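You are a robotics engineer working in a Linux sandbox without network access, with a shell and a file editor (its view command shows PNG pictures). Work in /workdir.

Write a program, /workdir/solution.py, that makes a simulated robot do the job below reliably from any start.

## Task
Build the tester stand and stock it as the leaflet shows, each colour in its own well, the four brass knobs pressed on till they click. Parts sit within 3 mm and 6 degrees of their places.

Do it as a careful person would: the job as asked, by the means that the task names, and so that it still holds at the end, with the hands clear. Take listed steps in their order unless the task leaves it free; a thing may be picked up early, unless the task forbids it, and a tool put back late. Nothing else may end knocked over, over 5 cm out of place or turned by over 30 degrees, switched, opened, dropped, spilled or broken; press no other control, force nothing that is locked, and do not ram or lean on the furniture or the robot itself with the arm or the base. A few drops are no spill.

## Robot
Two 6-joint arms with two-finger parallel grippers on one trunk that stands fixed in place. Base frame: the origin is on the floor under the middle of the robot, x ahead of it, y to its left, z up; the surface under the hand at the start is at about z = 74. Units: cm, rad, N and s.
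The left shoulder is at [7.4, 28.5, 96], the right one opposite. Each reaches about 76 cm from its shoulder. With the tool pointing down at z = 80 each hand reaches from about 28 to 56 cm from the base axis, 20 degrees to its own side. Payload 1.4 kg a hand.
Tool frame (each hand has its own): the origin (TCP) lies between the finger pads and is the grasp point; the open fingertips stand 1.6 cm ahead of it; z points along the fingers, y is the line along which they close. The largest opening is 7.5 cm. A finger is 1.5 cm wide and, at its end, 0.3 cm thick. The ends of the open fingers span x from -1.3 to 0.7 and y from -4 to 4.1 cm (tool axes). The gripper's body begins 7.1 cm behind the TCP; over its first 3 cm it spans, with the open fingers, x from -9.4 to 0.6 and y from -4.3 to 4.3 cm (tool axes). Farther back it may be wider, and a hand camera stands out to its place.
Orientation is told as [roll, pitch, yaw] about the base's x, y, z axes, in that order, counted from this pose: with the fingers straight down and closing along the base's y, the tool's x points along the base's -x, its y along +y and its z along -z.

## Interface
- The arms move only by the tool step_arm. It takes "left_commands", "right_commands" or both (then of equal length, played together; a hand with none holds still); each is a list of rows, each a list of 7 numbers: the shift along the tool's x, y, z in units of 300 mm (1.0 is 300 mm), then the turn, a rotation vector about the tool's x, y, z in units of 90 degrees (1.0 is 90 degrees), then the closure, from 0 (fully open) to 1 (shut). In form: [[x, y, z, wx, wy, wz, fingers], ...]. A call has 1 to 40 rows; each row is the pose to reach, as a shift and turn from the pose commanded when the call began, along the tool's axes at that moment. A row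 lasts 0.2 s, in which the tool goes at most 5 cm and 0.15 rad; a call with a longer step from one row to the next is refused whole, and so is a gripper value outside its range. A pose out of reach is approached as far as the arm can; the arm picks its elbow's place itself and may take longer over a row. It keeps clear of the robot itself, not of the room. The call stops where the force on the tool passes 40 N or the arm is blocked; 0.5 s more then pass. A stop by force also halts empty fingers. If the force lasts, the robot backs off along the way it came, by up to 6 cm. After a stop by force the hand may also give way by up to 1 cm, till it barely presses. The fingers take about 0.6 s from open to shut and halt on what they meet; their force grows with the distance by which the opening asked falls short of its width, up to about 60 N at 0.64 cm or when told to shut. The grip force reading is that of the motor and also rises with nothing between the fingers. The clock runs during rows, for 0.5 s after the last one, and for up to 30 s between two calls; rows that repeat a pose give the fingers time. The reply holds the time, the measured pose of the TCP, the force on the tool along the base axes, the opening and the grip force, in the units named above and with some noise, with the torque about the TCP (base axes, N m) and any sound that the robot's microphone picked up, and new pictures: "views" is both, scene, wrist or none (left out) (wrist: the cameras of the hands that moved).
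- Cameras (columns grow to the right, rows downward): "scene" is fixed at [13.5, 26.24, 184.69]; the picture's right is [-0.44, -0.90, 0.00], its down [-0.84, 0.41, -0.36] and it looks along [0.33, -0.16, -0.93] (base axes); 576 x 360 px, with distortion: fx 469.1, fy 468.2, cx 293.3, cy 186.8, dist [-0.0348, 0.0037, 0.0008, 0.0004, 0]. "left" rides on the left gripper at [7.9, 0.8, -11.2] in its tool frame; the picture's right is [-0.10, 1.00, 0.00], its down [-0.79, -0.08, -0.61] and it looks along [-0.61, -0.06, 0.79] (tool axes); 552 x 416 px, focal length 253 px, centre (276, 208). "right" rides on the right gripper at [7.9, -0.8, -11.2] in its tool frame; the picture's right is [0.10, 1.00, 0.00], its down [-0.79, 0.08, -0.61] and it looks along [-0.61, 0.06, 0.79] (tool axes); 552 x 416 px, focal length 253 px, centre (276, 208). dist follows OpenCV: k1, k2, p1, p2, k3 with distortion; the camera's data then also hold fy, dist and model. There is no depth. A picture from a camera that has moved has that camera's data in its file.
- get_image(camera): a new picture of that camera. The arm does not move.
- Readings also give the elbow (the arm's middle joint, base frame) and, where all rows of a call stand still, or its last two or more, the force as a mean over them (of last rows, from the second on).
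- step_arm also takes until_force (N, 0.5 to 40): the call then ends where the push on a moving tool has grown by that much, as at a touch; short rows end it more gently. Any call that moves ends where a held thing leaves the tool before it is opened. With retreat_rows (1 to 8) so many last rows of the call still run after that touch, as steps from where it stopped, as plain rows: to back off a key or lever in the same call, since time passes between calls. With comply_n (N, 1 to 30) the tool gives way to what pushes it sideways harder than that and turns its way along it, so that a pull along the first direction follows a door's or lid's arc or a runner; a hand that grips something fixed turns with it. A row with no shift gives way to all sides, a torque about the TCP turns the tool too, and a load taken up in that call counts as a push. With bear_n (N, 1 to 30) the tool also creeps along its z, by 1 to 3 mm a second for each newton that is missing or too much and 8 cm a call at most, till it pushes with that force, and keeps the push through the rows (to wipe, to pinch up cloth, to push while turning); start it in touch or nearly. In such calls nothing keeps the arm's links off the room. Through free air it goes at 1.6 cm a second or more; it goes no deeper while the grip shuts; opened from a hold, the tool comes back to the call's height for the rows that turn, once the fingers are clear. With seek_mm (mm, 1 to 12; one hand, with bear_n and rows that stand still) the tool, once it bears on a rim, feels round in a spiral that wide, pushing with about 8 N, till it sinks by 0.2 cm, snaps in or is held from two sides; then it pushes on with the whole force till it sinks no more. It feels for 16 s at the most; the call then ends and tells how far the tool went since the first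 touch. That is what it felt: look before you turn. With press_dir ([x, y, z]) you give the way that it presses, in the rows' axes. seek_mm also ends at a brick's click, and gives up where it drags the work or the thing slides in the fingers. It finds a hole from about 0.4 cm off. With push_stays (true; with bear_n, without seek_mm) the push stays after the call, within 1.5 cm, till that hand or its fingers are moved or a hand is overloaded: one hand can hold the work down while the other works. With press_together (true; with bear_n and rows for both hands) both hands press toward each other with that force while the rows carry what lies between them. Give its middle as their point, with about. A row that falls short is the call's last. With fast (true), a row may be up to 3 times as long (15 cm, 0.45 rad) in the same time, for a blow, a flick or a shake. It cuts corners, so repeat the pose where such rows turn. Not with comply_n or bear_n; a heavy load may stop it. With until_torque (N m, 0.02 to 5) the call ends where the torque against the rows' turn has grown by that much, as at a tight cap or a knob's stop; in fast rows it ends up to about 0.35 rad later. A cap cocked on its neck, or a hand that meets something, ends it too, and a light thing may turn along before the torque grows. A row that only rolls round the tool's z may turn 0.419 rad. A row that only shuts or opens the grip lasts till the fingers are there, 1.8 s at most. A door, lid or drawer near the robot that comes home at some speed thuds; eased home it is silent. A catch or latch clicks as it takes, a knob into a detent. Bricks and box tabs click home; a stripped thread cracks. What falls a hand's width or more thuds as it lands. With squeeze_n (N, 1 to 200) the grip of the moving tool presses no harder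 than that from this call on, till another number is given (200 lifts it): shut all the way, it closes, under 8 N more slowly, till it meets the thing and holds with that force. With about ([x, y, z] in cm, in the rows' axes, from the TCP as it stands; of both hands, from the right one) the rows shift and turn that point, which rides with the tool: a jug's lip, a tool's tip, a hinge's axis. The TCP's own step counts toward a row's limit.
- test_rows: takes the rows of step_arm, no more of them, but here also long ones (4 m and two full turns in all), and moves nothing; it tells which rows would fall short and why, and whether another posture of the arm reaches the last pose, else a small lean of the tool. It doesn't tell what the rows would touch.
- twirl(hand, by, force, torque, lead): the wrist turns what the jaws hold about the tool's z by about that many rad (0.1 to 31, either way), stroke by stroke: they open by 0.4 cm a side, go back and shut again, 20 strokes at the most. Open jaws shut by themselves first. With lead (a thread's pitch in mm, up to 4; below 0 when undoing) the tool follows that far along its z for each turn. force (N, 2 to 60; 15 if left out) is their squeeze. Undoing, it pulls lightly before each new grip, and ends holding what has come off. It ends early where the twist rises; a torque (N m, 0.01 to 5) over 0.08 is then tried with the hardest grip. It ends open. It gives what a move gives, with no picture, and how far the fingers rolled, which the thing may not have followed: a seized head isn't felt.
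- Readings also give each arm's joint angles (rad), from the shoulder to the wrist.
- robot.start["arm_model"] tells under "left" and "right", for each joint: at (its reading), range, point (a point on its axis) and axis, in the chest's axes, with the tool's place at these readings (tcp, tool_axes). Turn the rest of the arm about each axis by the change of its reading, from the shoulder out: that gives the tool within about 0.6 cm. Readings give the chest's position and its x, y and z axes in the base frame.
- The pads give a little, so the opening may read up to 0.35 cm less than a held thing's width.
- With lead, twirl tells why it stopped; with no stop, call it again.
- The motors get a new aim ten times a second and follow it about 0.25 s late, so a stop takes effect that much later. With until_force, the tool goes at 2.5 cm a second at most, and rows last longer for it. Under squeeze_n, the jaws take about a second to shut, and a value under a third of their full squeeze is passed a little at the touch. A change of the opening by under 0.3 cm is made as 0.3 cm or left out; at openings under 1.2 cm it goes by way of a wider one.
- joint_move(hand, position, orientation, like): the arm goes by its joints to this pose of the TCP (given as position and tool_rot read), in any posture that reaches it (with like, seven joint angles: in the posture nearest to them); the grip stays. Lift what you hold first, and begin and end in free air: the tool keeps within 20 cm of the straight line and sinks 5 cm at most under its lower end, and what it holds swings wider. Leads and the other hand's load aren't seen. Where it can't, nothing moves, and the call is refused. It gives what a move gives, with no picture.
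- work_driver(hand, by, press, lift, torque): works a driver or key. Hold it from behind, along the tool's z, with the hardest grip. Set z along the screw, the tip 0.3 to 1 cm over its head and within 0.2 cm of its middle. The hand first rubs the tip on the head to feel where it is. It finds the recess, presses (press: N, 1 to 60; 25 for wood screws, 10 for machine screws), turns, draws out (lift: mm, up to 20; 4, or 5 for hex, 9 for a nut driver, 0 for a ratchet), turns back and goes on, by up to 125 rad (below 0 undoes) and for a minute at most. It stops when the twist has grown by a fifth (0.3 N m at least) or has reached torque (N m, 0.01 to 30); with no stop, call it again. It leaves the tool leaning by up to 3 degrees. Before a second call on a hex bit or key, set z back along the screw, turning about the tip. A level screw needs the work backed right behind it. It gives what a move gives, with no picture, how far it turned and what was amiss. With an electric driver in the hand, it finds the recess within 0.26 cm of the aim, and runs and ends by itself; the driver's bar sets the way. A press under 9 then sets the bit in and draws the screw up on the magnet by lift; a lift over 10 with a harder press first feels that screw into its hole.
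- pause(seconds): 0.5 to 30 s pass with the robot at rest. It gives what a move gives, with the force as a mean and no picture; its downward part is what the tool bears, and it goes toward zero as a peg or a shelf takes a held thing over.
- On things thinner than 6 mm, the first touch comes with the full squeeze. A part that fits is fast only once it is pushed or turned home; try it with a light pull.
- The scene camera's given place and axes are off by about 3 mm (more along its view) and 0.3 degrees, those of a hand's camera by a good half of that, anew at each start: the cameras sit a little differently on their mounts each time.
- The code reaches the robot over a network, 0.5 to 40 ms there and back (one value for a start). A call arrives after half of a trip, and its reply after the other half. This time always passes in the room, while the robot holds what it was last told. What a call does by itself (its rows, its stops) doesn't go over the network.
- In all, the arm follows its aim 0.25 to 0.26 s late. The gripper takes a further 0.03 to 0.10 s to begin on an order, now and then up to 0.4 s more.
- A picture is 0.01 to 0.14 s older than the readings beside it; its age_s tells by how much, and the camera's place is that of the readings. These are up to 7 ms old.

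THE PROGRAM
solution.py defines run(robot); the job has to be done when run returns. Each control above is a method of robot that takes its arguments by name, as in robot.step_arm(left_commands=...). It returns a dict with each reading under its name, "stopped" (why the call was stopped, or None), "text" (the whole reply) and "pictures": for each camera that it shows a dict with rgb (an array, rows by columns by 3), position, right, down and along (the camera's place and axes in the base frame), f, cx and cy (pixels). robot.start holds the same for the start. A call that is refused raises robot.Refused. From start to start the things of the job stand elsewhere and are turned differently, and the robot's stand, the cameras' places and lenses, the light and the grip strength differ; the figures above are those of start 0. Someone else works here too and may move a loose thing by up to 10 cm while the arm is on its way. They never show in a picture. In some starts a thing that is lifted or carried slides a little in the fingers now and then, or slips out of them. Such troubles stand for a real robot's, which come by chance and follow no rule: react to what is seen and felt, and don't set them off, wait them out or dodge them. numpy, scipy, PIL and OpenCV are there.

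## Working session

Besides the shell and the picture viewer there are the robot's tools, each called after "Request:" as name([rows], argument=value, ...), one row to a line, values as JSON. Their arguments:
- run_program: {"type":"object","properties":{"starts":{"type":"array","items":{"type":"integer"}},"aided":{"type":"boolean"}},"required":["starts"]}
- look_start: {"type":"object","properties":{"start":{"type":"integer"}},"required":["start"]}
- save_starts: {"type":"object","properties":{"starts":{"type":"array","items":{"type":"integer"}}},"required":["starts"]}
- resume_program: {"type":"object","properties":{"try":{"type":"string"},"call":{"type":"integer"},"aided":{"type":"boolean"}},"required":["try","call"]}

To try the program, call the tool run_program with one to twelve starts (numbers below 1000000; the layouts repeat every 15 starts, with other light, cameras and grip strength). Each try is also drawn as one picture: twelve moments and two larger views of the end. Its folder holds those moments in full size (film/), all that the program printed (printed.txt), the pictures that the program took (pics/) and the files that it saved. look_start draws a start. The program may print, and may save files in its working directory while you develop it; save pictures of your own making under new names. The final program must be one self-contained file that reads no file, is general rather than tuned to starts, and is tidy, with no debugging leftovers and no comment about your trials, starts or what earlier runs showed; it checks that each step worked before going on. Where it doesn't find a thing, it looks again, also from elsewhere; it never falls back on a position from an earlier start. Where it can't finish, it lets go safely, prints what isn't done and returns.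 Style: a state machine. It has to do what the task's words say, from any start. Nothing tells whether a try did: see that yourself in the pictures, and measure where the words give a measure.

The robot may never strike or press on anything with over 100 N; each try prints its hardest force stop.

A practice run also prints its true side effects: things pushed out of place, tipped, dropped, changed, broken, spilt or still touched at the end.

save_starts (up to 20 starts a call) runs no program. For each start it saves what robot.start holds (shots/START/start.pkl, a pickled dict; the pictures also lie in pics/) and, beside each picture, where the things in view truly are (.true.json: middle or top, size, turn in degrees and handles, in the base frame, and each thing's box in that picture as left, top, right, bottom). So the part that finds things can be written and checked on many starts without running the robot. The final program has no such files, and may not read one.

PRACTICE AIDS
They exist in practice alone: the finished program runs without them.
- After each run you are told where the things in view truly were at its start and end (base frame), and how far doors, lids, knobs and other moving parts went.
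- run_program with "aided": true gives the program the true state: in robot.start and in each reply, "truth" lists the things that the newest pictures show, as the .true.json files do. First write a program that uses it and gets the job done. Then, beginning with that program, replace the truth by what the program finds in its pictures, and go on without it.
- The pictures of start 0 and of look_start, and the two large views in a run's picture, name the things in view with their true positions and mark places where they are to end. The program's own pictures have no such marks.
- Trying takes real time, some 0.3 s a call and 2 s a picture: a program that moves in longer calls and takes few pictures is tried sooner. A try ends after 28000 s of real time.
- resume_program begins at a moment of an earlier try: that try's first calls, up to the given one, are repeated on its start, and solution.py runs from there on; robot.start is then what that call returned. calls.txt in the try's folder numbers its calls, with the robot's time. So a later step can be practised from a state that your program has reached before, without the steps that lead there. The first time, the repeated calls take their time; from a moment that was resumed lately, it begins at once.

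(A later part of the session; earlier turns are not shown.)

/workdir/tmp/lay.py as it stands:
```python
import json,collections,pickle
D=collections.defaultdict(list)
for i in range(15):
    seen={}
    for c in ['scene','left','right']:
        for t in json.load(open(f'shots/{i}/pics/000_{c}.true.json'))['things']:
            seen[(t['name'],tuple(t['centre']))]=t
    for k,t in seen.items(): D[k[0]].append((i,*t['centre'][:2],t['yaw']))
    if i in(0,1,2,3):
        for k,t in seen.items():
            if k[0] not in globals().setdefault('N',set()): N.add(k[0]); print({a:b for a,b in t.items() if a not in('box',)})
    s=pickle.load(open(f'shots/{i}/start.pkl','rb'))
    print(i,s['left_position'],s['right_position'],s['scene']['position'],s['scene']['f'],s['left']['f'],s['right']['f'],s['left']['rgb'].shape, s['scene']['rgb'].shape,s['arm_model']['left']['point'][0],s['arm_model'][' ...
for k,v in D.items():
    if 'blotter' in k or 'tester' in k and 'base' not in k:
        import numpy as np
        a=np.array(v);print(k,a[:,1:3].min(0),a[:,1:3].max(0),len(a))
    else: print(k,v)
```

```bash
cd /workdir; sed -i "s/s\['scene'\]/s['pictures']['scene']/g; s/s\['left'\]/s['pictures']['left']/g; s/s\['right'\]/s['pictures']['right']/g" tmp/lay.py; python3 tmp/lay.py | tail -n +12
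```

```text
{'name': 'blotter holder', 'centre': [58.7, -21.5, 78.8], 'size': [1.2, 1.2, 8.4], 'yaw': -91.0, 'tilt': 0, 'foot_top_z': [74.6, 83.0]}
0 [27.1, 3.28, 96.31] [34.55, -27.79, 96.09] [ 13.5   26.24 184.69] 469.1 253.3 253.3 (416, 552, 3) (360, 576, 3) [6.0, 30.0, -4.09] [6.0, -30.0, -4.09] [-0.02, -0.01, 96.0]
1 [27.23, 1.28, 96.24] [30.77, -33.97, 102.12] [ 17.56  -1.13 183.14] 480.6 253.3 253.3 (416, 552, 3) (360, 576, 3) [6.0, 30.0, -4.09] [6.0, -30.0, -4.09] [0.01, -0.0, 96.0]
2 [27.01, 3.74, 96.32] [21.29, -51.4, 95.9] [ 24.81   3.25 191.1 ] 400.7 253.3 253.3 (416, 552, 3) (360, 576, 3) [6.0, 30.0, -4.09] [6.0, -30.0, -4.09] [0.01, -0.02, 96.0]
3 [27.06, -3.14, 96.45] [20.99, -61.54, 96.23] [  0.58  80.9  108.37] 480.6 253.3 253.3 (416, 552, 3) (360, 576, 3) [6.0, 30.0, -4.09] [6.0, -30.0, -4.09] [0.01, 0.0, 95.99]
4 [27.07, 0.99, 96.3] [24.22, -59.5, 96.11] [ 19.37  21.92 188.45] 391.6 253.3 253.3 (416, 552, 3) (360, 576, 3) [6.0, 30.0, -4.09] [6.0, -30.0, -4.09] [0.02, 0.0, 96.01]
5 [27.07, 3.12, 96.3] [29.32, -26.43, 102.6] [ 23.16  25.   181.74] 339.8 253.3 253.3 (416, 552, 3) (360, 576, 3) [6.0, 30.0, -4.09] [6.0, -30.0, -4.09] [-0.0, 0.02, 95.99]
6 [27.09, 3.33, 96.45] [29.51, -32.12, 101.85] [ 13.9   18.8  186.16] 412.7 253.3 253.3 (416, 552, 3) (360, 576, 3) [6.0, 30.0, -4.09] [6.0, -30.0, -4.09] [-0.0, -0.0, 96.01]
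7 [26.85, 5.21, 96.19] [21.62, -51.02, 99.27] [ 16.76 -12.97 189.95] 379.9 253.3 253.3 (416, 552, 3) (360, 576, 3) [6.0, 30.0, -4.09] [6.0, -30.0, -4.09] [-0.01, -0.01, 95.99]
8 [27.23, 0.86, 96.32] [27.99, -32.73, 96.08] [ 17.74  15.19 186.12] 395.0 253.3 253.3 (416, 552, 3) (360, 576, 3) [6.0, 30.0, -4.09] [6.0, -30.0, -4.09] [-0.01, 0.01, 96.0]
9 [27.15, 1.73, 96.37] [32.25, -33.58, 96.12] [ 16.75  24.99 186.06] 405.7 253.3 253.3 (416, 552, 3) (360, 576, 3) [6.0, 30.0, -4.09] [6.0, -30.0, -4.09] [-0.01, 0.0, 95.99]
10 [27.14, -0.42, 96.38] [34.28, -37.27, 96.11] [ -9.9  -73.76 116.59] 480.6 253.3 253.3 (416, 552, 3) (360, 576, 3) [6.0, 30.0, -4.09] [6.0, -30.0, -4.09] [-0.0, 0.02, 96.01]
11 [27.25, 0.58, 96.41] [31.38, -33.86, 98.36] [  3.99 -76.94 144.98] 480.6 253.3 253.3 (416, 552, 3) (360, 576, 3) [6.0, 30.0, -4.09] [6.0, -30.0, -4.09] [0.01, 0.0, 96.0]
12 [27.08, 2.91, 96.34] [28.03, -27.77, 96.05] [ 13.49  25.97 183.81] 420.9 253.3 253.3 (416, 552, 3) (360, 576, 3) [6.0, 30.0, -4.09] [6.0, -30.0, -4.09] [-0.01, 0.01, 95.99]
13 [26.81, -3.06, 96.35] [34.04, -36.55, 96.12] [ 24.77  15.85 186.27] 394.9 253.3 253.3 (416, 552, 3) (360, 576, 3) [6.0, 30.0, -4.09] [6.0, -30.0, -4.09] [-0.01, -0.0, 96.01]
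14 [27.2, 3.07, 99.13] [28.68, -27.37, 101.18] [ 18.49   8.47 186.87] 480.6 253.3 253.3 (416, 552, 3) (360, 576, 3) [6.0, 30.0, -4.09] [6.0, -30.0, -4.09] [0.01, 0.01, 96.0]
tester stand base [(0, 49.2, 1.0, -96.0), (1, 49.9, -9.6, -90.0), (2, 46.2, 0.9, -83.0), (3, 50.6, -7.6, -92.0), (4, 48.7, -2.8, -83.0), (5, 52.6, -3.5, -86.0), (6, 45.4, -2.8, -91.0), (7, 46.2, 0.6, -95.0), (8, 47.0, -8.1, -87.0), (9, 45.5, -4.2, -93.0), (10, 47.6, -3.8, -96.0), (11, 51.4, -8.1, -94.0), (12, 45.1, -3.2, -100.0), (13, 48.3, -9.6, -92.0), (14, 51.9, 1.6, -78.0)]
stepped side panel [(0, 67.6, 29.9, -75.0), (0, 69.1, 24.6, -75.0), (1, 62.5, 21.3, -102.0), (1, 61.4, 15.9, -102.0), (2, 63.9, 29.4, -79.0), (2, 65.0, 24.0, -79.0), (3, 67.1, 17.4, -80.0), (3, 68.1, 12.0, -80.0), (4, 70.9, 24.3, -71.0), (4, 72.8, 19.1, -71.0), (5, 68.7, 24.1, -67.0), (5, 70.9, 19.0, -67.0), (6, 64.0, 20.0, -91.0), (6, 63.9, 14.5, -91.0), (7, 68.5, 28.6, -93.0), (7, 68.2, 23.1, -93.0), (8, 65.0, 20.3, -77.0), (8, 66.3, 14.9, -77.0), (9, 65.5, 22.8, -89.0), (9, 65.7, 17.3, -89.0), (10, 72.5, 19.9, -88.0), (10, 72.6, 14.4, -88.0), (11, 66.8, 18.0, -87.0), (11, 67.1, 12.5, -87.0), (12, 69.5, 22.2, -86.0), (12, 69.8, 16.7, -86.0), (13, 66.3, 19.4, -69.0), (13, 68.3, 14.3, -69.0), (14, 67.3, 30.7, -68.0), (14, 69.4, 25.6, -68.0)]
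plain shelf [(0, 32.0, 34.4, -88.0), (1, 33.6, 26.1, -63.0), (2, 28.4, 34.0, -118.0), (3, 34.5, 25.5, -117.0), (4, 39.9, 32.1, -99.0), (5, 31.6, 19.2, -93.0), (6, 35.9, 31.2, -100.0), (7, 36.3, 38.0, -113.0), (8, 34.5, 26.2, -99.0), (9, 34.5, 32.1, -110.0), (10, 37.0, 30.0, -72.0), (11, 31.0, 23.4, -107.0), (12, 35.6, 29.8, -116.0), (13, 37.5, 26.0, -103.0), (14, 31.7, 29.2, -83.0)]
slotted shelf [(0, 52.0, 38.5, -90.0), (1, 49.3, 24.5, -86.0), (2, 49.0, 36.6, -90.0), (3, 50.6, 27.0, -80.0), (4, 51.3, 30.6, -94.0), (5, 49.1, 28.6, -89.0), (6, 51.8, 34.0, -87.0), (7, 54.2, 37.6, -100.0), (8, 48.3, 27.9, -91.0), (9, 51.6, 28.2, -80.0), (10, 55.8, 31.8, -98.0), (11, 49.6, 26.6, -87.0), (12, 50.3, 31.7, -86.0), (13, 49.1, 24.5, -90.0), (14, 48.7, 37.1, -91.0)]
name board [(0, 63.4, 39.4, -75.0), (1, 63.1, 31.6, -102.0), (2, 60.5, 39.2, -79.0), (3, 63.9, 27.3, -80.0), (4, 66.1, 33.5, -71.0), (5, 63.3, 32.9, -67.0), (6, 62.6, 30.3, -91.0), (7, 67.5, 39.0, -93.0), (8, 61.3, 30.0, -77.0), (9, 63.8, 33.1, -89.0), (10, 70.6, 30.1, -88.0), (11, 64.7, 28.2, -87.0), (12, 67.4, 32.4, -86.0), (13, 61.2, 28.5, -69.0), (14, 62.0, 39.7, -68.0)]
pink tester [ 34.8 -36.9] [ 49.  -23.6] 15
purple tester [ 30.2 -30.2] [ 39.9 -19.7] 15
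red tester [ 34.  -46.6] [ 51.2 -31.9] 15
green tester [ 28.  -38.2] [ 40.7 -24.4] 15
orange tester [ 34.  -29.7] [ 51.5 -19.2] 15
blue tester [ 27.1 -37.3] [ 42.9 -19.4] 15
blotter holder [ 57.  -46.7] [ 63.4 -20.5] 60
```

```bash
cd /workdir; mkdir -p dev; cat > dev/base0.py <<'E'
import numpy as np, cv2, pickle, time
from scipy.spatial.transform import Rotation as Rot
R0=np.diag([-1.,1,-1])
def rpy(r): return Rot.from_euler('xyz',r).as_matrix()@R0
def rv(v): return Rot.from_rotvec(v).as_matrix()
def logR(R): return Rot.from_matrix(R).as_rotvec()
LOG=[]
class Arm:
    def __init__(s,robot,side):
        s.r=robot; s.side=side; s.take(robot.start); s.cp=s.p.copy(); s.cR=s.R.copy(); s.g=0.
    def take(s,r):
        s.last=r; s.p=np.array(r[s.side+'_position'],float); s.R=rpy(r[s.side+'_tool_rot']); s.q=np.array(r[s.side+'_joint angles'])
    def rows(s,p,R,g,step=3.,ang=.12,hold=0):
        d=s.cR.T@(p-s.cp); w=logR(s.cR.T@R)
        n=max(1,int(np.ceil(max(np.linalg.norm(d)/step,np.linalg.norm(w)/ang))))
        rows=[[*(d*(i+1)/n/30),*(w*(i+1)/n/(np.pi/2)),g] for i in range(n)]
        return rows+[rows[-1]]*hold
    def go(s,p,R=None,g=None,step=3.,hold=0,**kw):
        p=np.array(p,float); R=s.cR if R is None else R; g=s.g if g is None else g
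        rows=s.rows(p,R,g,step,hold=hold)
        r=s.r.step_arm(**{s.side+'_commands':[[float(x) for x in a] for a in rows]},**kw)
        s.cp,s.cR,s.g=p,R,g; s.take(r)
        print(s.side,'go',p.round(2),'err',(s.p-p).round(2),'rot',np.degrees(logR(s.R@R.T)).round(1),'F',r[s.side+'_contact_force'],r['stopped'])
        return r
    def look(s,tag=''):
        r=s.r.get_image(camera=s.side); LOG.append((tag,s.side,r,s.last,s.cp,s.cR)); print('pic',len(LOG),tag); return r
def pose(yaw=0,pitch=0,roll=0): return rpy(np.radians([roll,-pitch,yaw]))
def save(): pickle.dump(LOG,open('log.pkl','wb'))
E
cat dev/base0.py > solution.py; cat >> solution.py <<'E'
def run(robot):
    L=Arm(robot,'left'); R=Arm(robot,'right')
    t=time.time()
    r=R.go([30,-40,105]); print(r['text'],r.keys())
    print(robot.test_rows(left_commands=[[-1.5,0,0,0,0,0,0]]))
    L.go([45,0,105],pose(0,50)); r=L.look('leaf'); print(r['text'],r.keys())
    for y in (8,0,-8):
        for x,z in ((62,104),(58,95),(56,88)):
            L.go([x,y,z],pose(0,70)); L.look('leaf')
    L.go([45,0,105],pose(0,30))
    L.go([52,1,92],pose(0,0)); L.look('base')
    L.go([52,10,84],pose(0,0)); L.look('base')
    L.go([52,-8,84],pose(0,0)); L.look('base')
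    L.go([50,10,100],pose(0,0));
    L.go([38,34,88],pose(0,0)); L.look('shelf')
    L.go([52,36,90],pose(0,20)); L.look('shelf')
    L.go([55,27,95],pose(0,30)); L.look('rack')
    L.go([62,20,95],pose(50,40)); L.look('rack')
    L.go([62,18,90],pose(80,50)); L.look('rack')
    L.go([40,30,105],pose(0,0))
    R.go([58,-28,92],pose(0,20)); R.look('knobs')
    R.go([58,-28,88],pose(0,10)); R.look('knobs')
    R.go([42,-28,92],pose(0,20)); R.look('bottles')
    print(time.time()-t)
    save()
E
```

```text
(no output)
```

Request:
run_program(starts=[0], aided=true)

```text
start 0: the program ran to its end; ended at 45 s after 47 calls; force stops 0; side effects: none; picture: runs/003_start0/film.png
truly, at the start (base frame, cm): tester stand base middle [49.2, 1.0, 75.2], turned -96.0 degrees; stepped side panel middle [67.6, 29.9, 80.2], turned -75.0 degrees; stepped side panel middle [69.1, 24.6, 80.2], turned -75.0 degrees; plain shelf middle [32.0, 34.4, 74.7], turned -88.0 degrees; slotted shelf middle [52.0, 38.5, 74.7], turned -90.0 degrees; name board middle [63.4, 39.4, 80.6], turned -75.0 degrees; pink tester middle [46.4, -25.6, 78.1], turned 110.0 degrees; purple tester middle [37.1, -19.7, 78.1], turned -57.0 degrees; red tester middle [45.3, -32.1, 78.1], turned 172.0 degrees; green tester middle [37.8, -32.4, 78.1], turned 36.0 degrees; orange tester middle [48.3, -19.7, 78.1], turned 53.0 degrees; blue tester middle [36.7, -25.5, 78.1], turned -30.0 degrees; blotter holder middle [58.7, -21.5, 78.8], turned -91.0 degrees; blotter holder middle [58.6, -26.0, 78.8], turned -91.0 degrees; blotter holder middle [58.6, -30.5, 78.8], turned -91.0 degrees; blotter holder middle [58.5, -35.0, 78.8], turned -91.0 degrees
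truly, at the end (base frame, cm): tester stand base middle [49.2, 1.0, 75.2], turned -96.0 degrees; stepped side panel middle [67.6, 29.9, 80.2], turned -75.0 degrees; stepped side panel middle [69.1, 24.6, 80.2], turned -75.0 degrees; plain shelf middle [32.0, 34.4, 74.7], turned -88.0 degrees; slotted shelf middle [52.0, 38.5, 74.7], turned -90.0 degrees; name board middle [63.4, 39.4, 80.6], turned -75.0 degrees; pink tester middle [46.4, -25.6, 78.1], turned 110.0 degrees; purple tester middle [37.1, -19.7, 78.1], turned -57.0 degrees; red tester middle [45.3, -32.1, 78.1], turned 172.0 degrees; green tester middle [37.8, -32.4, 78.1], turned 36.0 degrees; orange tester middle [48.3, -19.7, 78.1], turned 53.0 degrees; blue tester middle [36.7, -25.5, 78.1], turned -30.0 degrees; blotter holder middle [58.7, -21.5, 78.8], turned -91.0 degrees; blotter holder middle [58.6, -26.0, 78.8], turned -91.0 degrees; blotter holder middle [58.6, -30.5, 78.8], turned -91.0 degrees; blotter holder middle [58.5, -35.0, 78.8], turned -91.0 degrees
-3.7] None
pic 1 leaf
taken dict_keys(['stopped', 'text', 'taken', 'truth', 'pictures'])
left go [ 62.   8. 104.] err [-0.64  0.22  0.15] rot [-0.1  1.   0.8] F [-4.6, 2.1, -1.2] None
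pic 2 leaf
left go [58.  8. 95.] err [-0.25  0.15 -1.05] rot [ 1.1  2.6 -0.5] F [3.1, -1.3, 0.1] None
pic 3 leaf
left go [56.  8. 88.] err [-0.04  0.37  0.2 ] rot [ 0.9  1.6 -0.5] F [1.0, 0.3, 1.9] None
pic 4 leaf
left go [ 62.   0. 104.] err [0.21 0.05 2.01] rot [-1.9 -2.8 -0.6] F [-6.2, 5.4, -1.6] None
pic 5 leaf
left go [58.  0. 95.] err [-0.1   0.37 -2.21] rot [ 2.7  3.4 -0.6] F [6.4, -4.1, -0.9] None
pic 6 leaf
left go [56.  0. 88.] err [0.19 0.23 0.88] rot [ 0.5  0.6 -0.5] F [1.0, 1.5, 2.0] None
pic 7 leaf
left go [ 62.  -8. 104.] err [-0.03  0.36  1.19] rot [-1.8 -2.1 -0.5] F [-3.6, 4.3, -0.2] None
pic 8 leaf
left go [58. -8. 95.] err [-0.42  0.88 -3.1 ] rot [ 3.   3.2 -0.7] F [6.5, -5.7, -0.8] None
pic 9 leaf
left go [56. -8. 88.] err [-0.23  0.49  0.02] rot [ 0.7  0.8 -0.7] F [1.4, -0.7, 1.4] None
pic 10 leaf
left go [ 45.   0. 105.] err [ 0.65 -0.18  1.49] rot [-2.7 -5.6 -0.2] F [-5.9, 5.0, -1.2] None
left go [52.  1. 92.] err [-6.19 -0.41 10.84] rot [ -0.3 -27.8   0.4] F [-3.2, 2.6, -3.1] None
pic 11 base
left go [52. 10. 84.] err [-3.4  -0.21 10.  ] rot [  1.9 -23.6   0.8] F [8.8, -4.9, 1.1] None
pic 12 base
left go [52. -8. 84.] err [-2.29  5.28 12.23] rot [ -2.9 -28.4  -0.8] F [-2.8, 2.2, 1.1] None
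pic 13 base
left go [ 50.  10. 100.] err [-9.26  5.68  8.69] rot [ -0.1 -27.2   1. ] F [1.9, -1.7, 2.7] None
left go [38. 34. 88.] err [-3.69  6.08  4.99] rot [  0.5 -25.4   1.6] F [0.1, 0.3, 2.2] None
pic 14 shelf
left go [52. 36. 90.] err [-6.65  6.17 10.23] rot [  0.6 -25.    0.1] F [-4.5, -1.3, -2.4] None
pic 15 shelf
left go [55. 27. 95.] err [-8.27  5.97 11.  ] rot [ -0.6 -25.2  -1.5] F [4.6, 0.9, 3.5] None
pic 16 rack
left go [62. 20. 95.] err [-8.6   5.89 14.85] rot [ -0.6 -26.9  -2.5] F [-4.3, 2.2, -3.9] None
pic 17 rack
left go [62. 18. 90.] err [-5.99  5.76 14.99] rot [ -1.6 -26.6  -1.6] F [-5.3, 4.1, -4.0] None
pic 18 rack
left go [ 40.  30. 105.] err [-10.5    6.19   3.21] rot [  0.7 -26.4   2.6] F [0.2, -0.7, -3.6] None
right go [ 58. -28.  92.] err [ 0.23  2.5  -1.4 ] rot [0.4 0.3 1.1] F [-11.4, -1.2, -3.7] None
pic 19 knobs
right go [ 58. -28.  88.] err [1.05 2.49 0.07] rot [ 0.1 -5.8  0.5] F [3.1, 0.0, -0.1] None
pic 20 knobs
right go [ 42. -28.  92.] err [-0.01  2.37 -1.88] rot [ 0.1 -3.2  0.7] F [4.2, 0.5, 0.9] None
pic 21 bottles
57.29849910736084
```

```bash
cd /workdir; ls -la runs/003_start0 runs/003_start0/pics | head -40; head -c 5000 runs/003_start0/printed.txt; head -20 runs/003_start0/calls.txt
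```

```text
runs/003_start0:
total 15728
drwxr-xr-x 4 agent agent     4096 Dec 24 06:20 .
drwxr-xr-x 4 agent agent     4096 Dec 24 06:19 ..
-rw-r--r-- 1 agent agent      896 Jan  1  1970 calls.txt
drwxr-xr-x 2 agent agent     4096 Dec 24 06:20 film
-rw-r--r-- 1 agent agent  1453139 Jan  1  1970 film.png
-rw-r--r-- 1 agent agent 14617458 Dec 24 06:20 log.pkl
drwxr-xr-x 2 agent agent     4096 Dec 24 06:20 pics
-rw-r--r-- 1 agent agent     6690 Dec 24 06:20 printed.txt
-rw-r--r-- 1 agent agent     2650 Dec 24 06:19 solution.py

runs/003_start0/pics:
total 7132
drwxr-xr-x 2 agent agent   4096 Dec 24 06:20 .
drwxr-xr-x 4 agent agent   4096 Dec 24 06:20 ..
-rw-r--r-- 1 agent agent    195 Jan  1  1970 000_left.json
-rw-r--r-- 1 agent agent 276037 Jan  1  1970 000_left.png
-rw-r--r-- 1 agent agent    195 Jan  1  1970 000_right.json
-rw-r--r-- 1 agent agent 298736 Jan  1  1970 000_right.png
-rw-r--r-- 1 agent agent    274 Jan  1  1970 000_scene.json
-rw-r--r-- 1 agent agent 286777 Jan  1  1970 000_scene.png
-rw-r--r-- 1 agent agent    196 Jan  1  1970 004_left.json
-rw-r--r-- 1 agent agent 292428 Jan  1  1970 004_left.png
-rw-r--r-- 1 agent agent    195 Jan  1  1970 007_left.json
-rw-r--r-- 1 agent agent 283433 Jan  1  1970 007_left.png
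-rw-r--r-- 1 agent agent    194 Jan  1  1970 009_left.json
-rw-r--r-- 1 agent agent 304186 Jan  1  1970 009_left.png
-rw-r--r-- 1 agent agent    194 Jan  1  1970 011_left.json
-rw-r--r-- 1 agent agent 307445 Jan  1  1970 011_left.png
-rw-r--r-- 1 agent agent    196 Jan  1  1970 013_left.json
-rw-r--r-- 1 agent agent 279521 Jan  1  1970 013_left.png
-rw-r--r-- 1 agent agent    191 Jan  1  1970 016_left.json
-rw-r--r-- 1 agent agent 309508 Jan  1  1970 016_left.png
-rw-r--r-- 1 agent agent    193 Jan  1  1970 018_left.json
-rw-r--r-- 1 agent agent 311290 Jan  1  1970 018_left.png
-rw-r--r-- 1 agent agent    193 Jan  1  1970 020_left.json
-rw-r--r-- 1 agent agent 276802 Jan  1  1970 020_left.png
-rw-r--r-- 1 agent agent    195 Jan  1  1970 022_left.json
-rw-r--r-- 1 agent agent 306824 Jan  1  1970 022_left.png
right go [ 30. -40. 105.] err [ 1.29  2.4  -2.66] rot [-0.1  0.9 -1. ] F [-0.4, 0.8, -2.5] None
time_s: 1.6
left_position: [27.09, 3.26, 96.31]
left_tool_rot: [-0.002, -0.011, -0.014]
left_contact_force: [-0.3, -0.6, -0.2]
left_wrist_torque: [-0.01, -0.02, 0.03]
left_width: 7.49
left_gripper_force: 0.0
left_joint angles: [0.813, 0.37, 0.0, 1.449, 1.312, 1.578, 0.799]
left_elbow: [13.88, 21.6, 120.61]
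right_position: [31.29, -37.6, 102.34]
right_tool_rot: [0.01, 0.016, -0.014]
right_contact_force: [-0.4, 0.8, -2.5]
right_wrist_torque: [-0.01, -0.03, -0.03]
right_width: 7.49
right_gripper_force: 0.1
right_joint angles: [-0.257, 0.159, 0.0, 1.484, 1.517, 1.564, -0.243]
right_elbow: [11.99, -31.61, 122.11]
right hand out of reach, approached as far as the arm can: row 5 (row 5: joint 4 at its end (1 is at the shoulder); short by 0.6 cm and 0.0 rad)
right joints allow a turn about the tool's z of: [2.443, -1.745]
chest position: [-0.02, -0.01, 96.0]
chest axes: [[1.0, 0.0, 0.0], [0.0, 1.0, 0.0], [0.0, 0.0, 1.0]] dict_keys(['stopped', 'text', 'time_s', 'left_position', 'left_tool_rot', 'left_contact_force', 'left_wrist_torque', 'left_width', 'left_gripper_force', 'left_joint angles', 'left_elbow', 'right_position', 'right_tool_rot', 'right_contact_force', 'right_wrist_torque', 'right_width', 'right_gripper_force', 'right_joint angles', 'right_elbow', 'right hand out of reach, approached as far as the arm can', "right joints allow a turn about the tool's z of", 'chest position', 'chest axes', 'truth', 'pictures'])
{'stopped': None, 'text': 'left hand would fall short: row 1 (row 1: joint 4 at its end (1 is at the shoulder); short by 34.2 cm and 0.0 rad; no clear posture reaches the last pose from here)', 'left hand would fall short': 'row 1 (row 1: joint 4 at its end (1 is at the shoulder); short by 34.2 cm and 0.0 rad; no clear posture reaches the last pose from here)', 'truth': [{'name': 'tester stand base', 'centre': [49.2, 1.0, 75.2], 'size': [30.0, 19.6, 2.4], 'yaw': -96.0, 'tilt': 0, 'foot_top_z': [74.0, 76.4]}, {'name': 'stepped side panel', 'centre': [67.6, 29.9, 80.2], 'size': [1.2, 11.0, 11.2], 'yaw': -75.0, 'tilt': 0, 'foot_top_z': [74.6, 85.8]}, {'name': 'stepped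 side panel', 'centre': [69.1, 24.6, 80.2], 'size': [1.2, 11.0, 11.2], 'yaw': -75.0, 'tilt': 0, 'foot_top_z': [74.6, 85.8]}, {'name': 'plain shelf', 'centre': [32.0, 34.4, 74.7], 'size': [29.0, 5.0, 1.4], 'yaw': -88.0, 'tilt': 0, 'foot_top_z': [74.0, 75.4]}, {'name': 'slotted shelf', 'centre': [52.0, 38.5, 74.7], 'size': [29.0, 5.6, 1.4], 'yaw': -90.0, 'tilt': 0, 'foot_top_z': [74.0, 75.4]}, {'name': 'name board', 'centre': [63.4, 39.4, 80.6], 'size': [16.0, 0.4, 12.5], 'yaw': -75.0, 'tilt': 0, 'foot_top_z': [74.4, 86.9]}, {'name': 'pink tester', 'centre': [46.4, -25.6, 78.1], 'size': [3.1, 3.1, 8.2], 'yaw': 110.0, 'tilt': 0, 'foot_top_z': [74.0, 82.2]}, {'name': 'purple tester', 'centre': [37.1, -19.7, 78.1], 'size': [3.1, 3.1, 8.2], 'yaw': -57.0, 'tilt': 0, 'foot_top_z': [74.0, 82.2]}, {'name': 'red tester', 'centre': [45.3, -32.1, 78.1], 'size': [3.1, 3.1, 8.2], 'yaw': 172.0, 'tilt': 0, 'foot_top_z': [74.0, 82.2]}, {'name': 'green tester', 'centre': [37.8, -32.4, 78.1], 'size': [3.1, 3.1, 8.2], 'yaw': 36.0, 'tilt': 0, 'foot_top_z': [74.0, 82.2]}, {'name': 'orange tester', 'centre': [48.3, -19.7, 78.1], 'size': [3.1, 3.1, 8.2], 'yaw': 53.0, 'tilt': 0, 'foot_top_z': [74.0, 82.2]}, {'name': 'blue tester', 'centre': [36.7, -25.5, 78.1], 'size': [3.1, 3.1, 8.2], 'yaw': -30.0, 'tilt': 0, 'foot_top_z': [74.0, 82.2]}, {'name': 'blotter holder', 'centre': [58.7, -21.5, 78.8], 'size': [1.2, 1.2, 8.4], 'yaw': -91.0, 'tilt': 0, 'foot_top_z': [74.6, 83.0]}, {'name': 'blotter holder', 'centre': [58.6, -26.0, 78.8], 'size': [1.2, 1.2, 8.4], 'yaw': -91.0, 'tilt': 0, 'foot_top_z': [74.6, 83.0]}, {'name': 'blotter holder', 'centre': [58.6, -30.5, 78.8], 'size': [1.2, 1.2, 8.4], 'yaw': -91.0, 'tilt': 0, 'foot_top_z': [74.6, 83.0]}, {'name': 'blotter holder', 'centre': [58.5, -35.0, 78.8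], 'size': [1.2, 1.2, 8.4], 'yaw': -91.0, 'tilt': 0, 'foot_top_z': [74.6, 83.0]}], 'pictures': {}}
left go [ 45.   0. 105.] err [-1.    0.09  0.15] rot [-0.4  1.3 -0.2] F [-4.2, 4.7, -3.7] None
pic 1 leaf
taken dict_keys(['stopped', 'text', 'taken', 'truth', 'pictures'])
left go [ 62.   8. 104.] err [-0.64  0.22  0.15] rot [-0.1  1.   0.8] F [-4.6, 2.1, -1.2] None
pic 2 leaf
left go [58.  8. 95.] err [-0.25  0.15 -1.05] rot [ 1.1  2.6 -0.5] F [3.1, -1.3, 0.1] None
pic 3 leaf
left go [56.  8. 88.] err [-0.04  0.37  0.2 ] rot [ 0.9  1.6 -0.5] F [1.0, 0.3, 1.9] None
pic 4 leaf
left go [ 62.   0. 104.] err [0.21 0.05 2.01] rot [-1.9 -2.8 -0.6] F [-6.2, 5.4, -1.6] None
pic 5 leaf
left go [58.  0. 95.] err [-0.1   0.37 -2.21] rot [ 2.7  3.4 -0.6] F [6.4, -4.1, -0.9] None
pic 6 leaf
left go [56.  0. 88.] err [0.19 0.23 0.88] rot [ 0.5  0.6 -0.5] F [1.0, 1.5, 2.0] None
pic 7 leaf
left go [ 62.  -8. 104.] err [-0.03  0.36  1.19] rot [-1.8 -2.1 -0.5] F [-3.6, 4.3, -0.2] None
pic 8 leaf
le1 1.6 s step_arm
2 1.6 s test_rows
3 3.9 s step_arm
4 4.0 s get_image
5 6.1 s step_arm
6 6.2 s get_image
7 7.5 s step_arm
8 7.5 s get_image
9 8.7 s step_arm
10 8.7 s get_image
11 10.7 s step_arm
12 10.7 s get_image
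13 12.1 s step_arm
14 12.1 s get_image
15 13.3 s step_arm
16 13.3 s get_image
17 15.4 s step_arm
18 15.4 s get_image
19 16.8 s step_arm
20 16.8 s get_image
```

```bash
cd /workdir; cat > dev/mont.py <<'E'
import cv2,numpy as np,sys
def mont(files,out,scale=1.5,cols=2,rot=True,crop=None,label=True):
    ims=[]
    for f in files:
        im=cv2.imread(f) if isinstance(f,str) else f
        if crop: im=im[crop[1]:crop[3],crop[0]:crop[2]]
        if rot: im=cv2.rotate(im,cv2.ROTATE_180)
        im=cv2.resize(im,None,fx=scale,fy=scale,interpolation=cv2.INTER_CUBIC)
        if isinstance(f,str) and label: cv2.putText(im,f.split('/')[-1],(5,15),0,.5,(0,255,255),1)
        ims.append(im)
    H=max(i.shape[0] for i in ims);W=max(i.shape[1] for i in ims)
    ims=[cv2.copyMakeBorder(i,0,H-i.shape[0],0,W-i.shape[1],0) for i in ims]
    while len(ims)%cols: ims.append(ims[0]*0)
    cv2.imwrite(out,np.vstack([np.hstack(ims[i:i+cols]) for i in range(0,len(ims),cols)]))
if __name__=='__main__':
    mont(sys.argv[4:],sys.argv[1],float(sys.argv[2]),int(sys.argv[3]))
E
cd runs/003_start0/pics; python3 /workdir/dev/mont.py /workdir/tmp/a.png 1.5 2 004_left.png 009_left.png 016_left.png 018_left.png; ls *.png
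```

```text
000_left.png
000_right.png
000_scene.png
004_left.png
007_left.png
009_left.png
011_left.png
013_left.png
016_left.png
018_left.png
020_left.png
022_left.png
025_left.png
028_left.png
030_left.png
033_left.png
036_left.png
039_left.png
041_left.png
043_left.png
046_left.png
050_right.png
052_right.png
054_right.png
```

View /workdir/tmp/a.png

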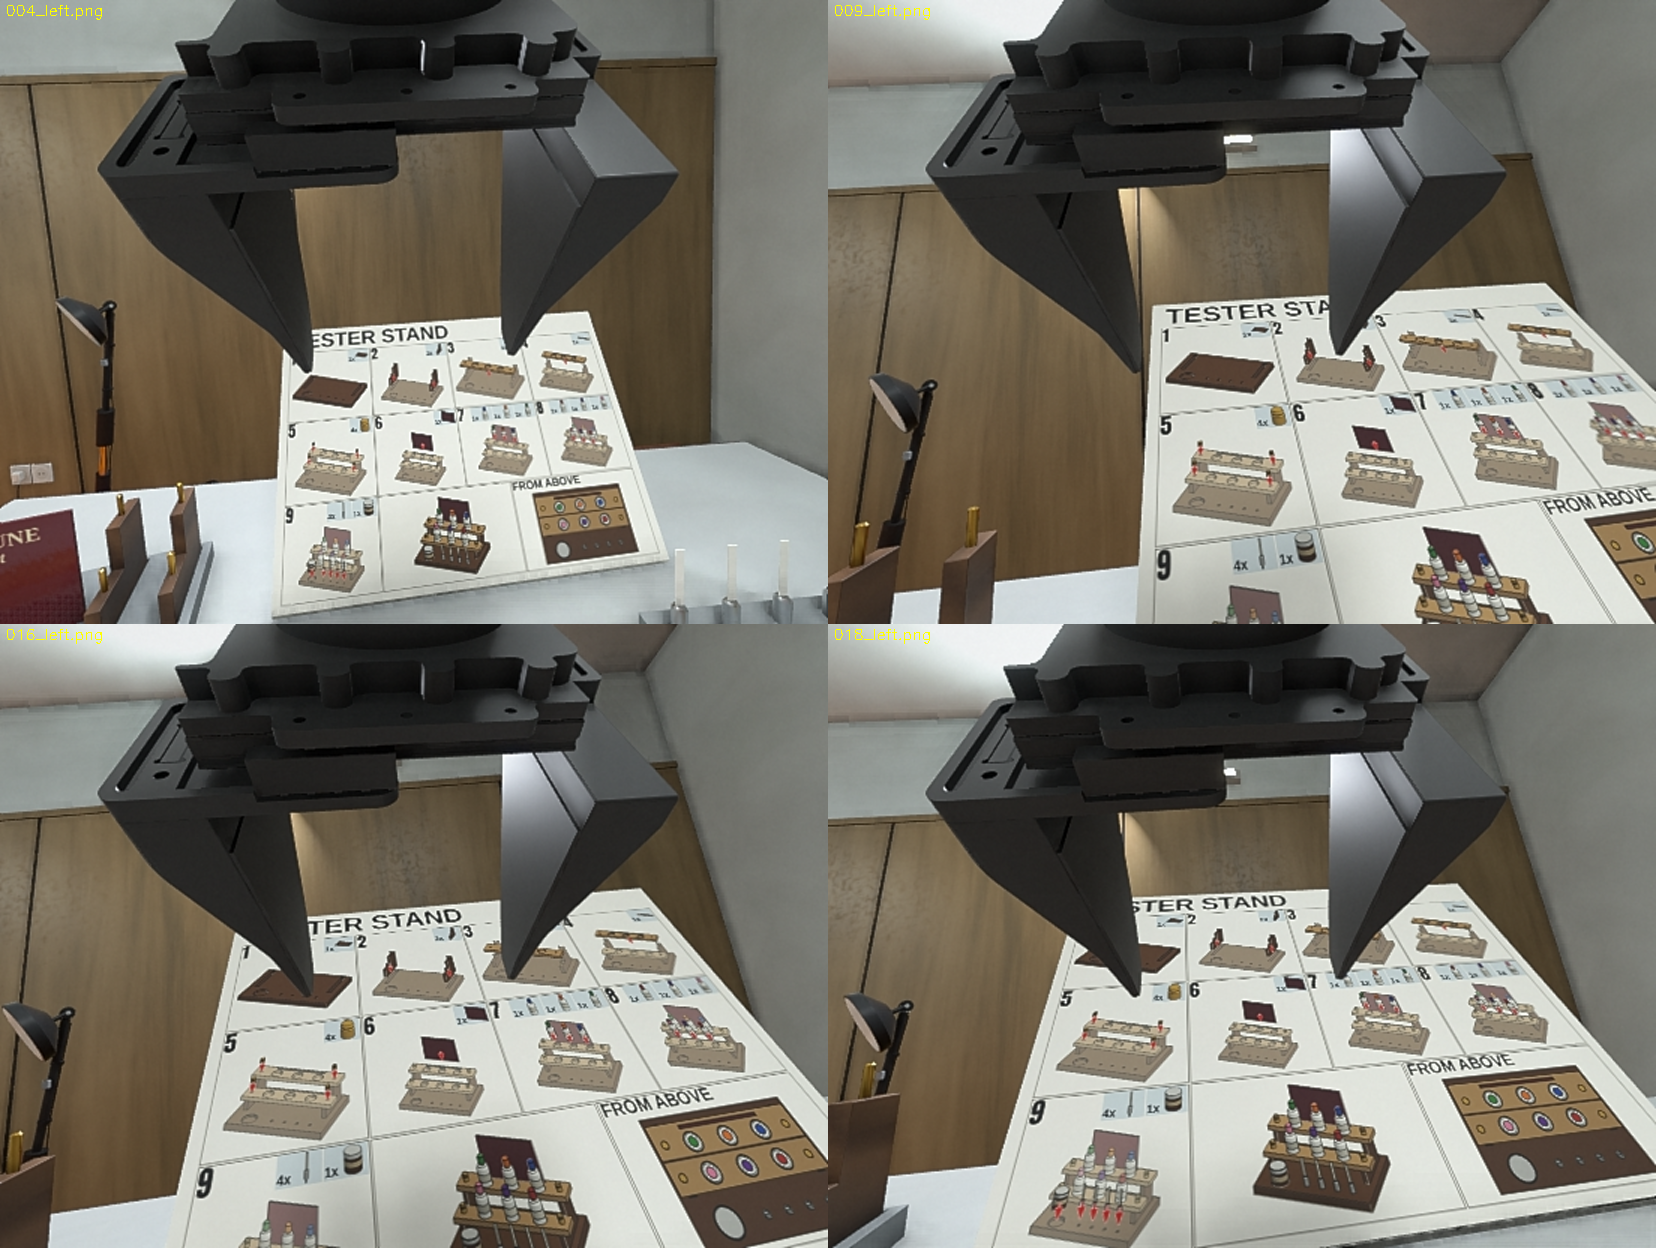

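```bash
cd /workdir/runs/003_start0/pics; python3 /workdir/dev/mont.py /workdir/tmp/a.png 1.5 2 028_left.png 036_left.png 041_left.png 046_left.png 052_right.png 054_right.png
```

```text
(no output)
```

View /workdir/tmp/a.png

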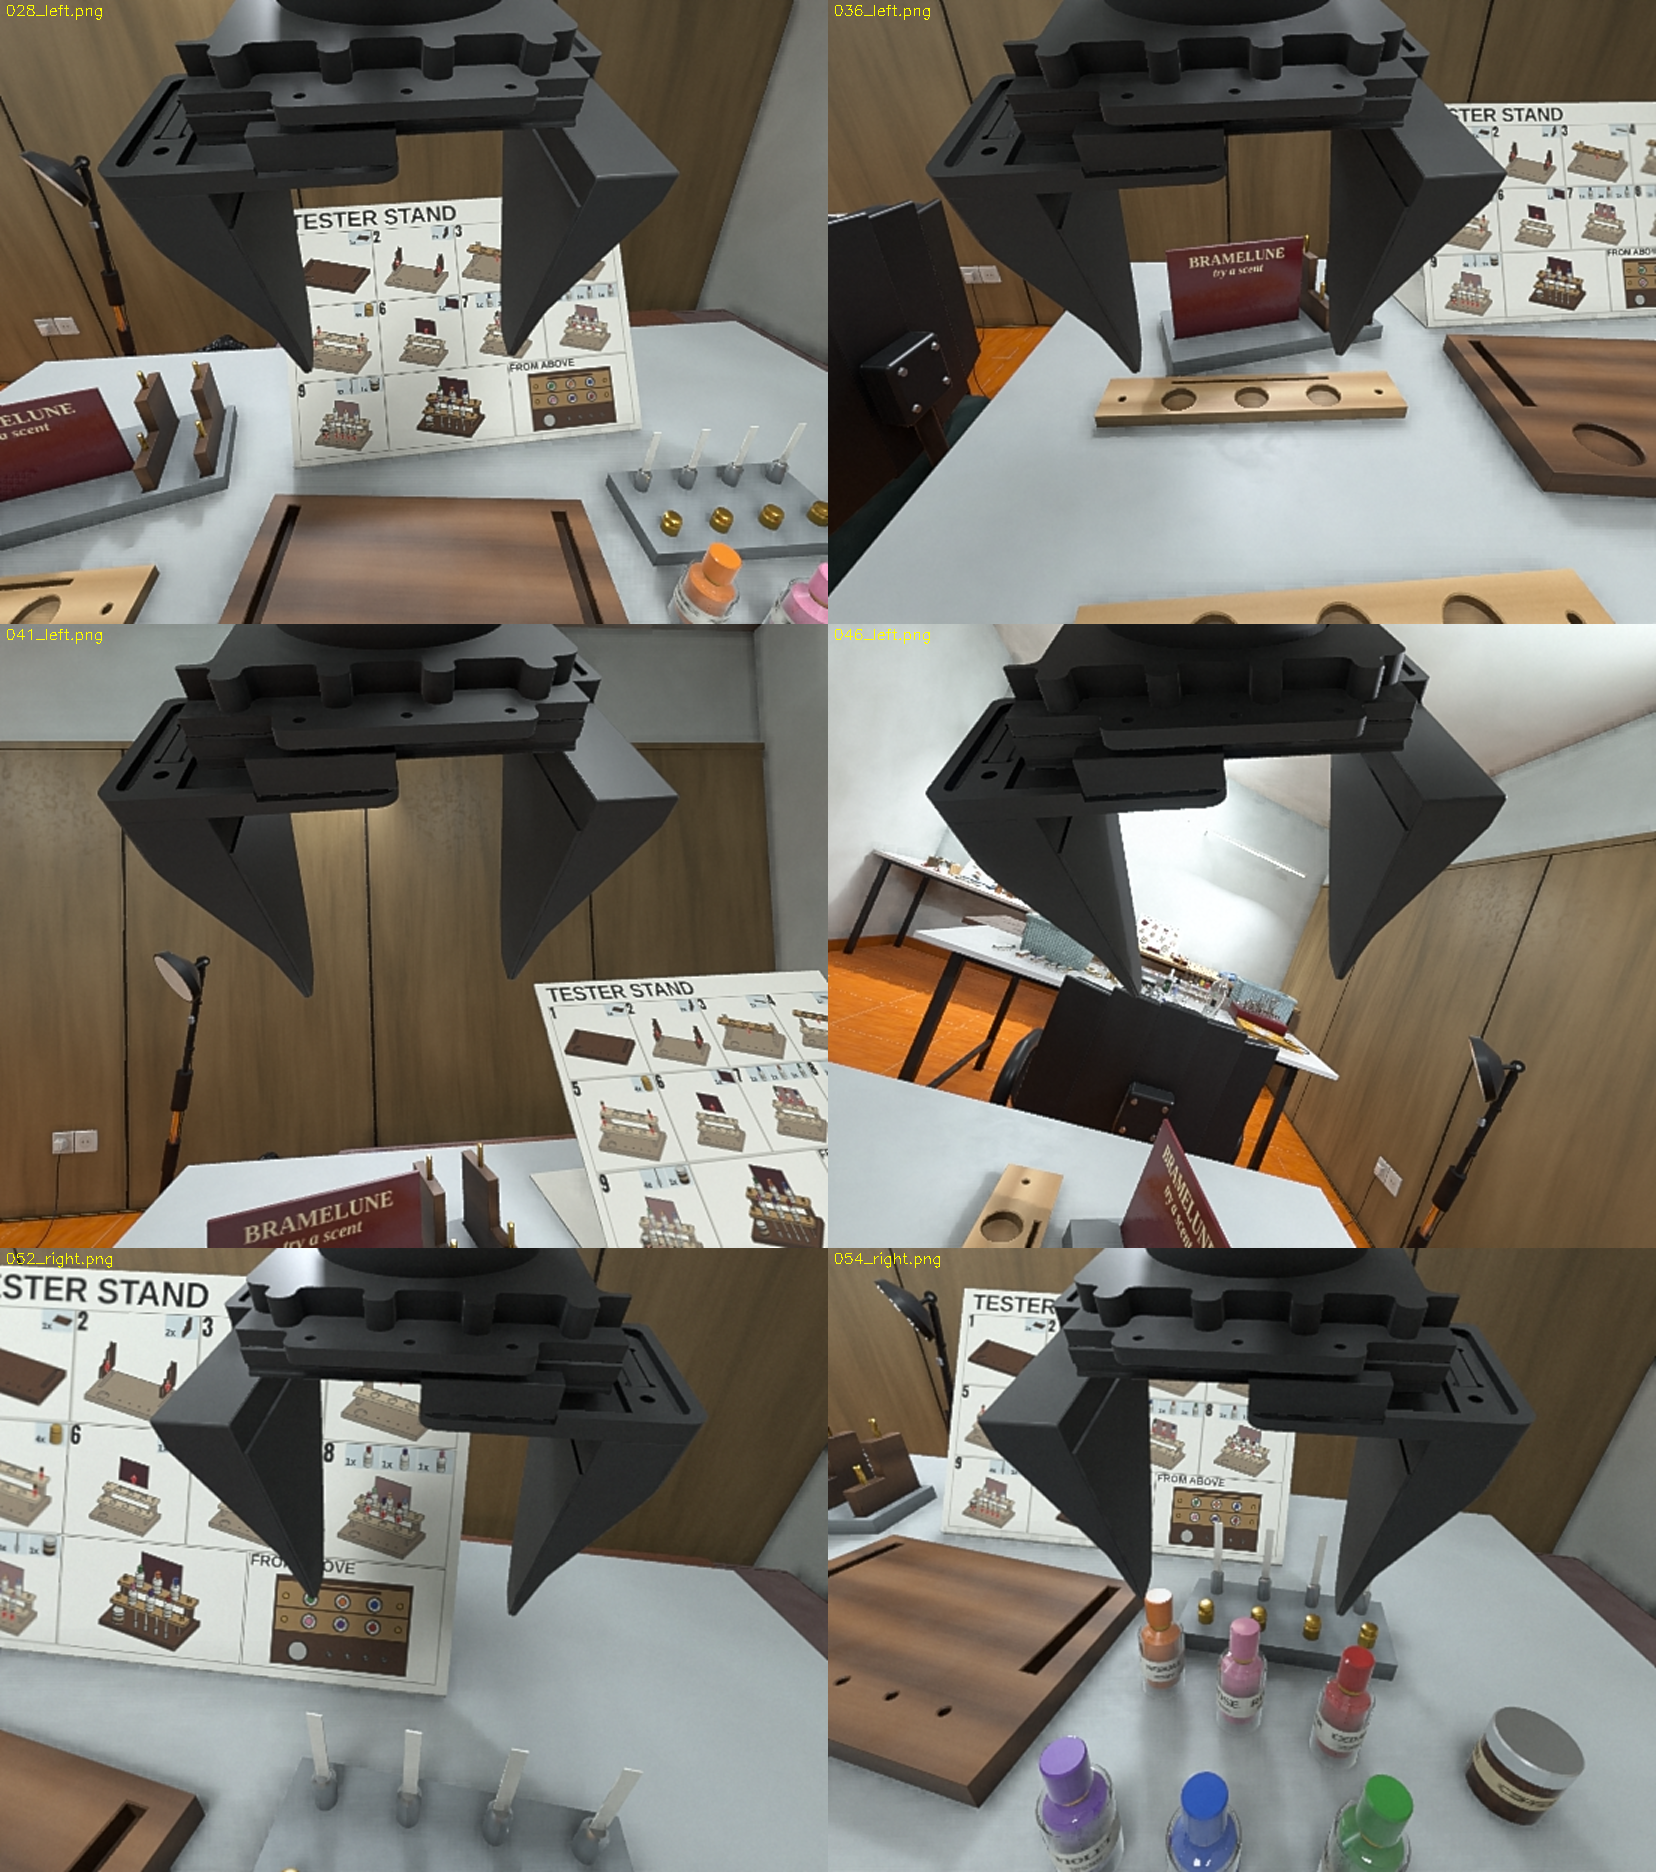

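```bash
cd /workdir; cat > tmp/k.py <<'E'
import pickle,numpy as np
from scipy.spatial.transform import Rotation as Rot
np.set_printoptions(precision=3,suppress=True,linewidth=150)
def rv(v): return Rot.from_rotvec(v).as_matrix()
def zero(m,qz):
    # model re-expressed at joint values qz
    pts=np.array(m['point'],float);ax=np.array(m['axis'],float);tcp=np.array(m['tcp']);T=np.array(m['tool_axes']).T
    for j in [6,5,4,3,1,0]:
        R=rv(ax[j]/np.linalg.norm(ax[j])*(qz[j]-m['at'][j]))
        for k in range(j+1,7):
            pts[k]=R@(pts[k]-pts[j])+pts[j]; ax[k]=R@ax[k]
        tcp=R@(tcp-pts[j])+pts[j]; T=R@T
    return pts,ax,tcp,T
for i in [0,1,3,7]:
  s=pickle.load(open(f'shots/{i}/start.pkl','rb'))
  for side in('left','right'):
    p,a,t,T=zero(s['arm_model'][side],[0,0,0,np.pi/2,np.pi/2,np.pi/2,0])
    print(i,side,p[[0,1,3,4,5,6]].ravel(),t)
    if i==0: print(a,T)
E
python3 tmp/k.py; grep -n "out of reach" runs/003_start0/printed.txt | head -3
```

```text
0 left [ 6.    30.    -4.09   7.995 29.998  0.     8.001 30.001 26.4   32.495 29.996 32.4   36.447 29.994 25.004 32.502 29.998 21.469] [28.099 30.006  8.367]
[[ 0.  0. -1.]
 [ 0.  1.  0.]
 [ 0.  0.  0.]
 [ 0.  1.  0.]
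 [ 0.  1.  0.]
 [ 1. -0. -0.]
 [ 0. -0.  1.]] [[-1.  0. -0.]
 [-0.  1.  0.]
 [ 0.  0. -1.]]
0 right [  6.    -30.     -4.09    8.004 -29.993   0.      8.002 -30.     26.397  32.497 -29.995  32.402  36.447 -29.998  24.998  32.498 -29.996  21.472] [ 28.104 -30.      8.373]
[[ 0.  0.  1.]
 [ 0.  1.  0.]
 [ 0.  0.  0.]
 [ 0.  1. -0.]
 [ 0.  1. -0.]
 [-1.  0. -0.]
 [ 0. -0. -1.]] [[-1. -0.  0.]
 [ 0.  1. -0.]
 [-0. -0. -1.]]
1 left [ 6.    30.    -4.09   7.998 29.994  0.     7.997 29.997 26.394 32.502 29.998 32.399 36.455 29.994 25.    32.503 30.    21.469] [28.108 30.004  8.37 ]
1 right [  6.    -30.     -4.09    7.998 -29.999   0.      8.    -30.001  26.405  32.505 -30.002  32.397  36.448 -30.     24.996  32.497 -30.003  21.467] [ 28.098 -30.002   8.37 ]
3 left [ 6.    30.    -4.09   7.998 29.996 -0.     8.001 30.003 26.398 32.5   30.002 32.405 36.454 30.    24.999 32.502 30.003 21.474] [28.103 30.006  8.37 ]
3 right [  6.    -30.     -4.09    7.998 -29.996  -0.      8.002 -30.     26.402  32.496 -29.995  32.407  36.45  -30.002  25.001  32.494 -29.999  21.476] [ 28.099 -30.001   8.368]
7 left [ 6.    30.    -4.09   8.001 29.995  0.     8.    29.994 26.402 32.503 30.003 32.396 36.448 30.007 25.001 32.503 30.    21.466] [28.103 29.999  8.372]
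7 right [  6.    -30.     -4.09    8.002 -30.001   0.      8.005 -29.997  26.396  32.5   -29.997  32.401  36.448 -29.999  25.002  32.502 -30.002  21.471] [ 28.098 -29.995   8.372]
19:right hand out of reach, approached as far as the arm can: row 5 (row 5: joint 4 at its end (1 is at the shoulder); short by 0.6 cm and 0.0 rad)
22:chest axes: [[1.0, 0.0, 0.0], [0.0, 1.0, 0.0], [0.0, 0.0, 1.0]] dict_keys(['stopped', 'text', 'time_s', 'left_position', 'left_tool_rot', 'left_contact_force', 'left_wrist_torque', 'left_width', 'left_gripper_force', 'left_joint angles', 'left_elbow', 'right_position', 'right_tool_rot', 'right_contact_force', 'right_wrist_torque', 'right_width', 'right_gripper_force', 'right_joint angles', 'right_elbow', 'right hand out of reach, approached as far as the arm can', "right joints allow a turn about the tool's z of", 'chest position', 'chest axes', 'truth', 'pictures'])
```

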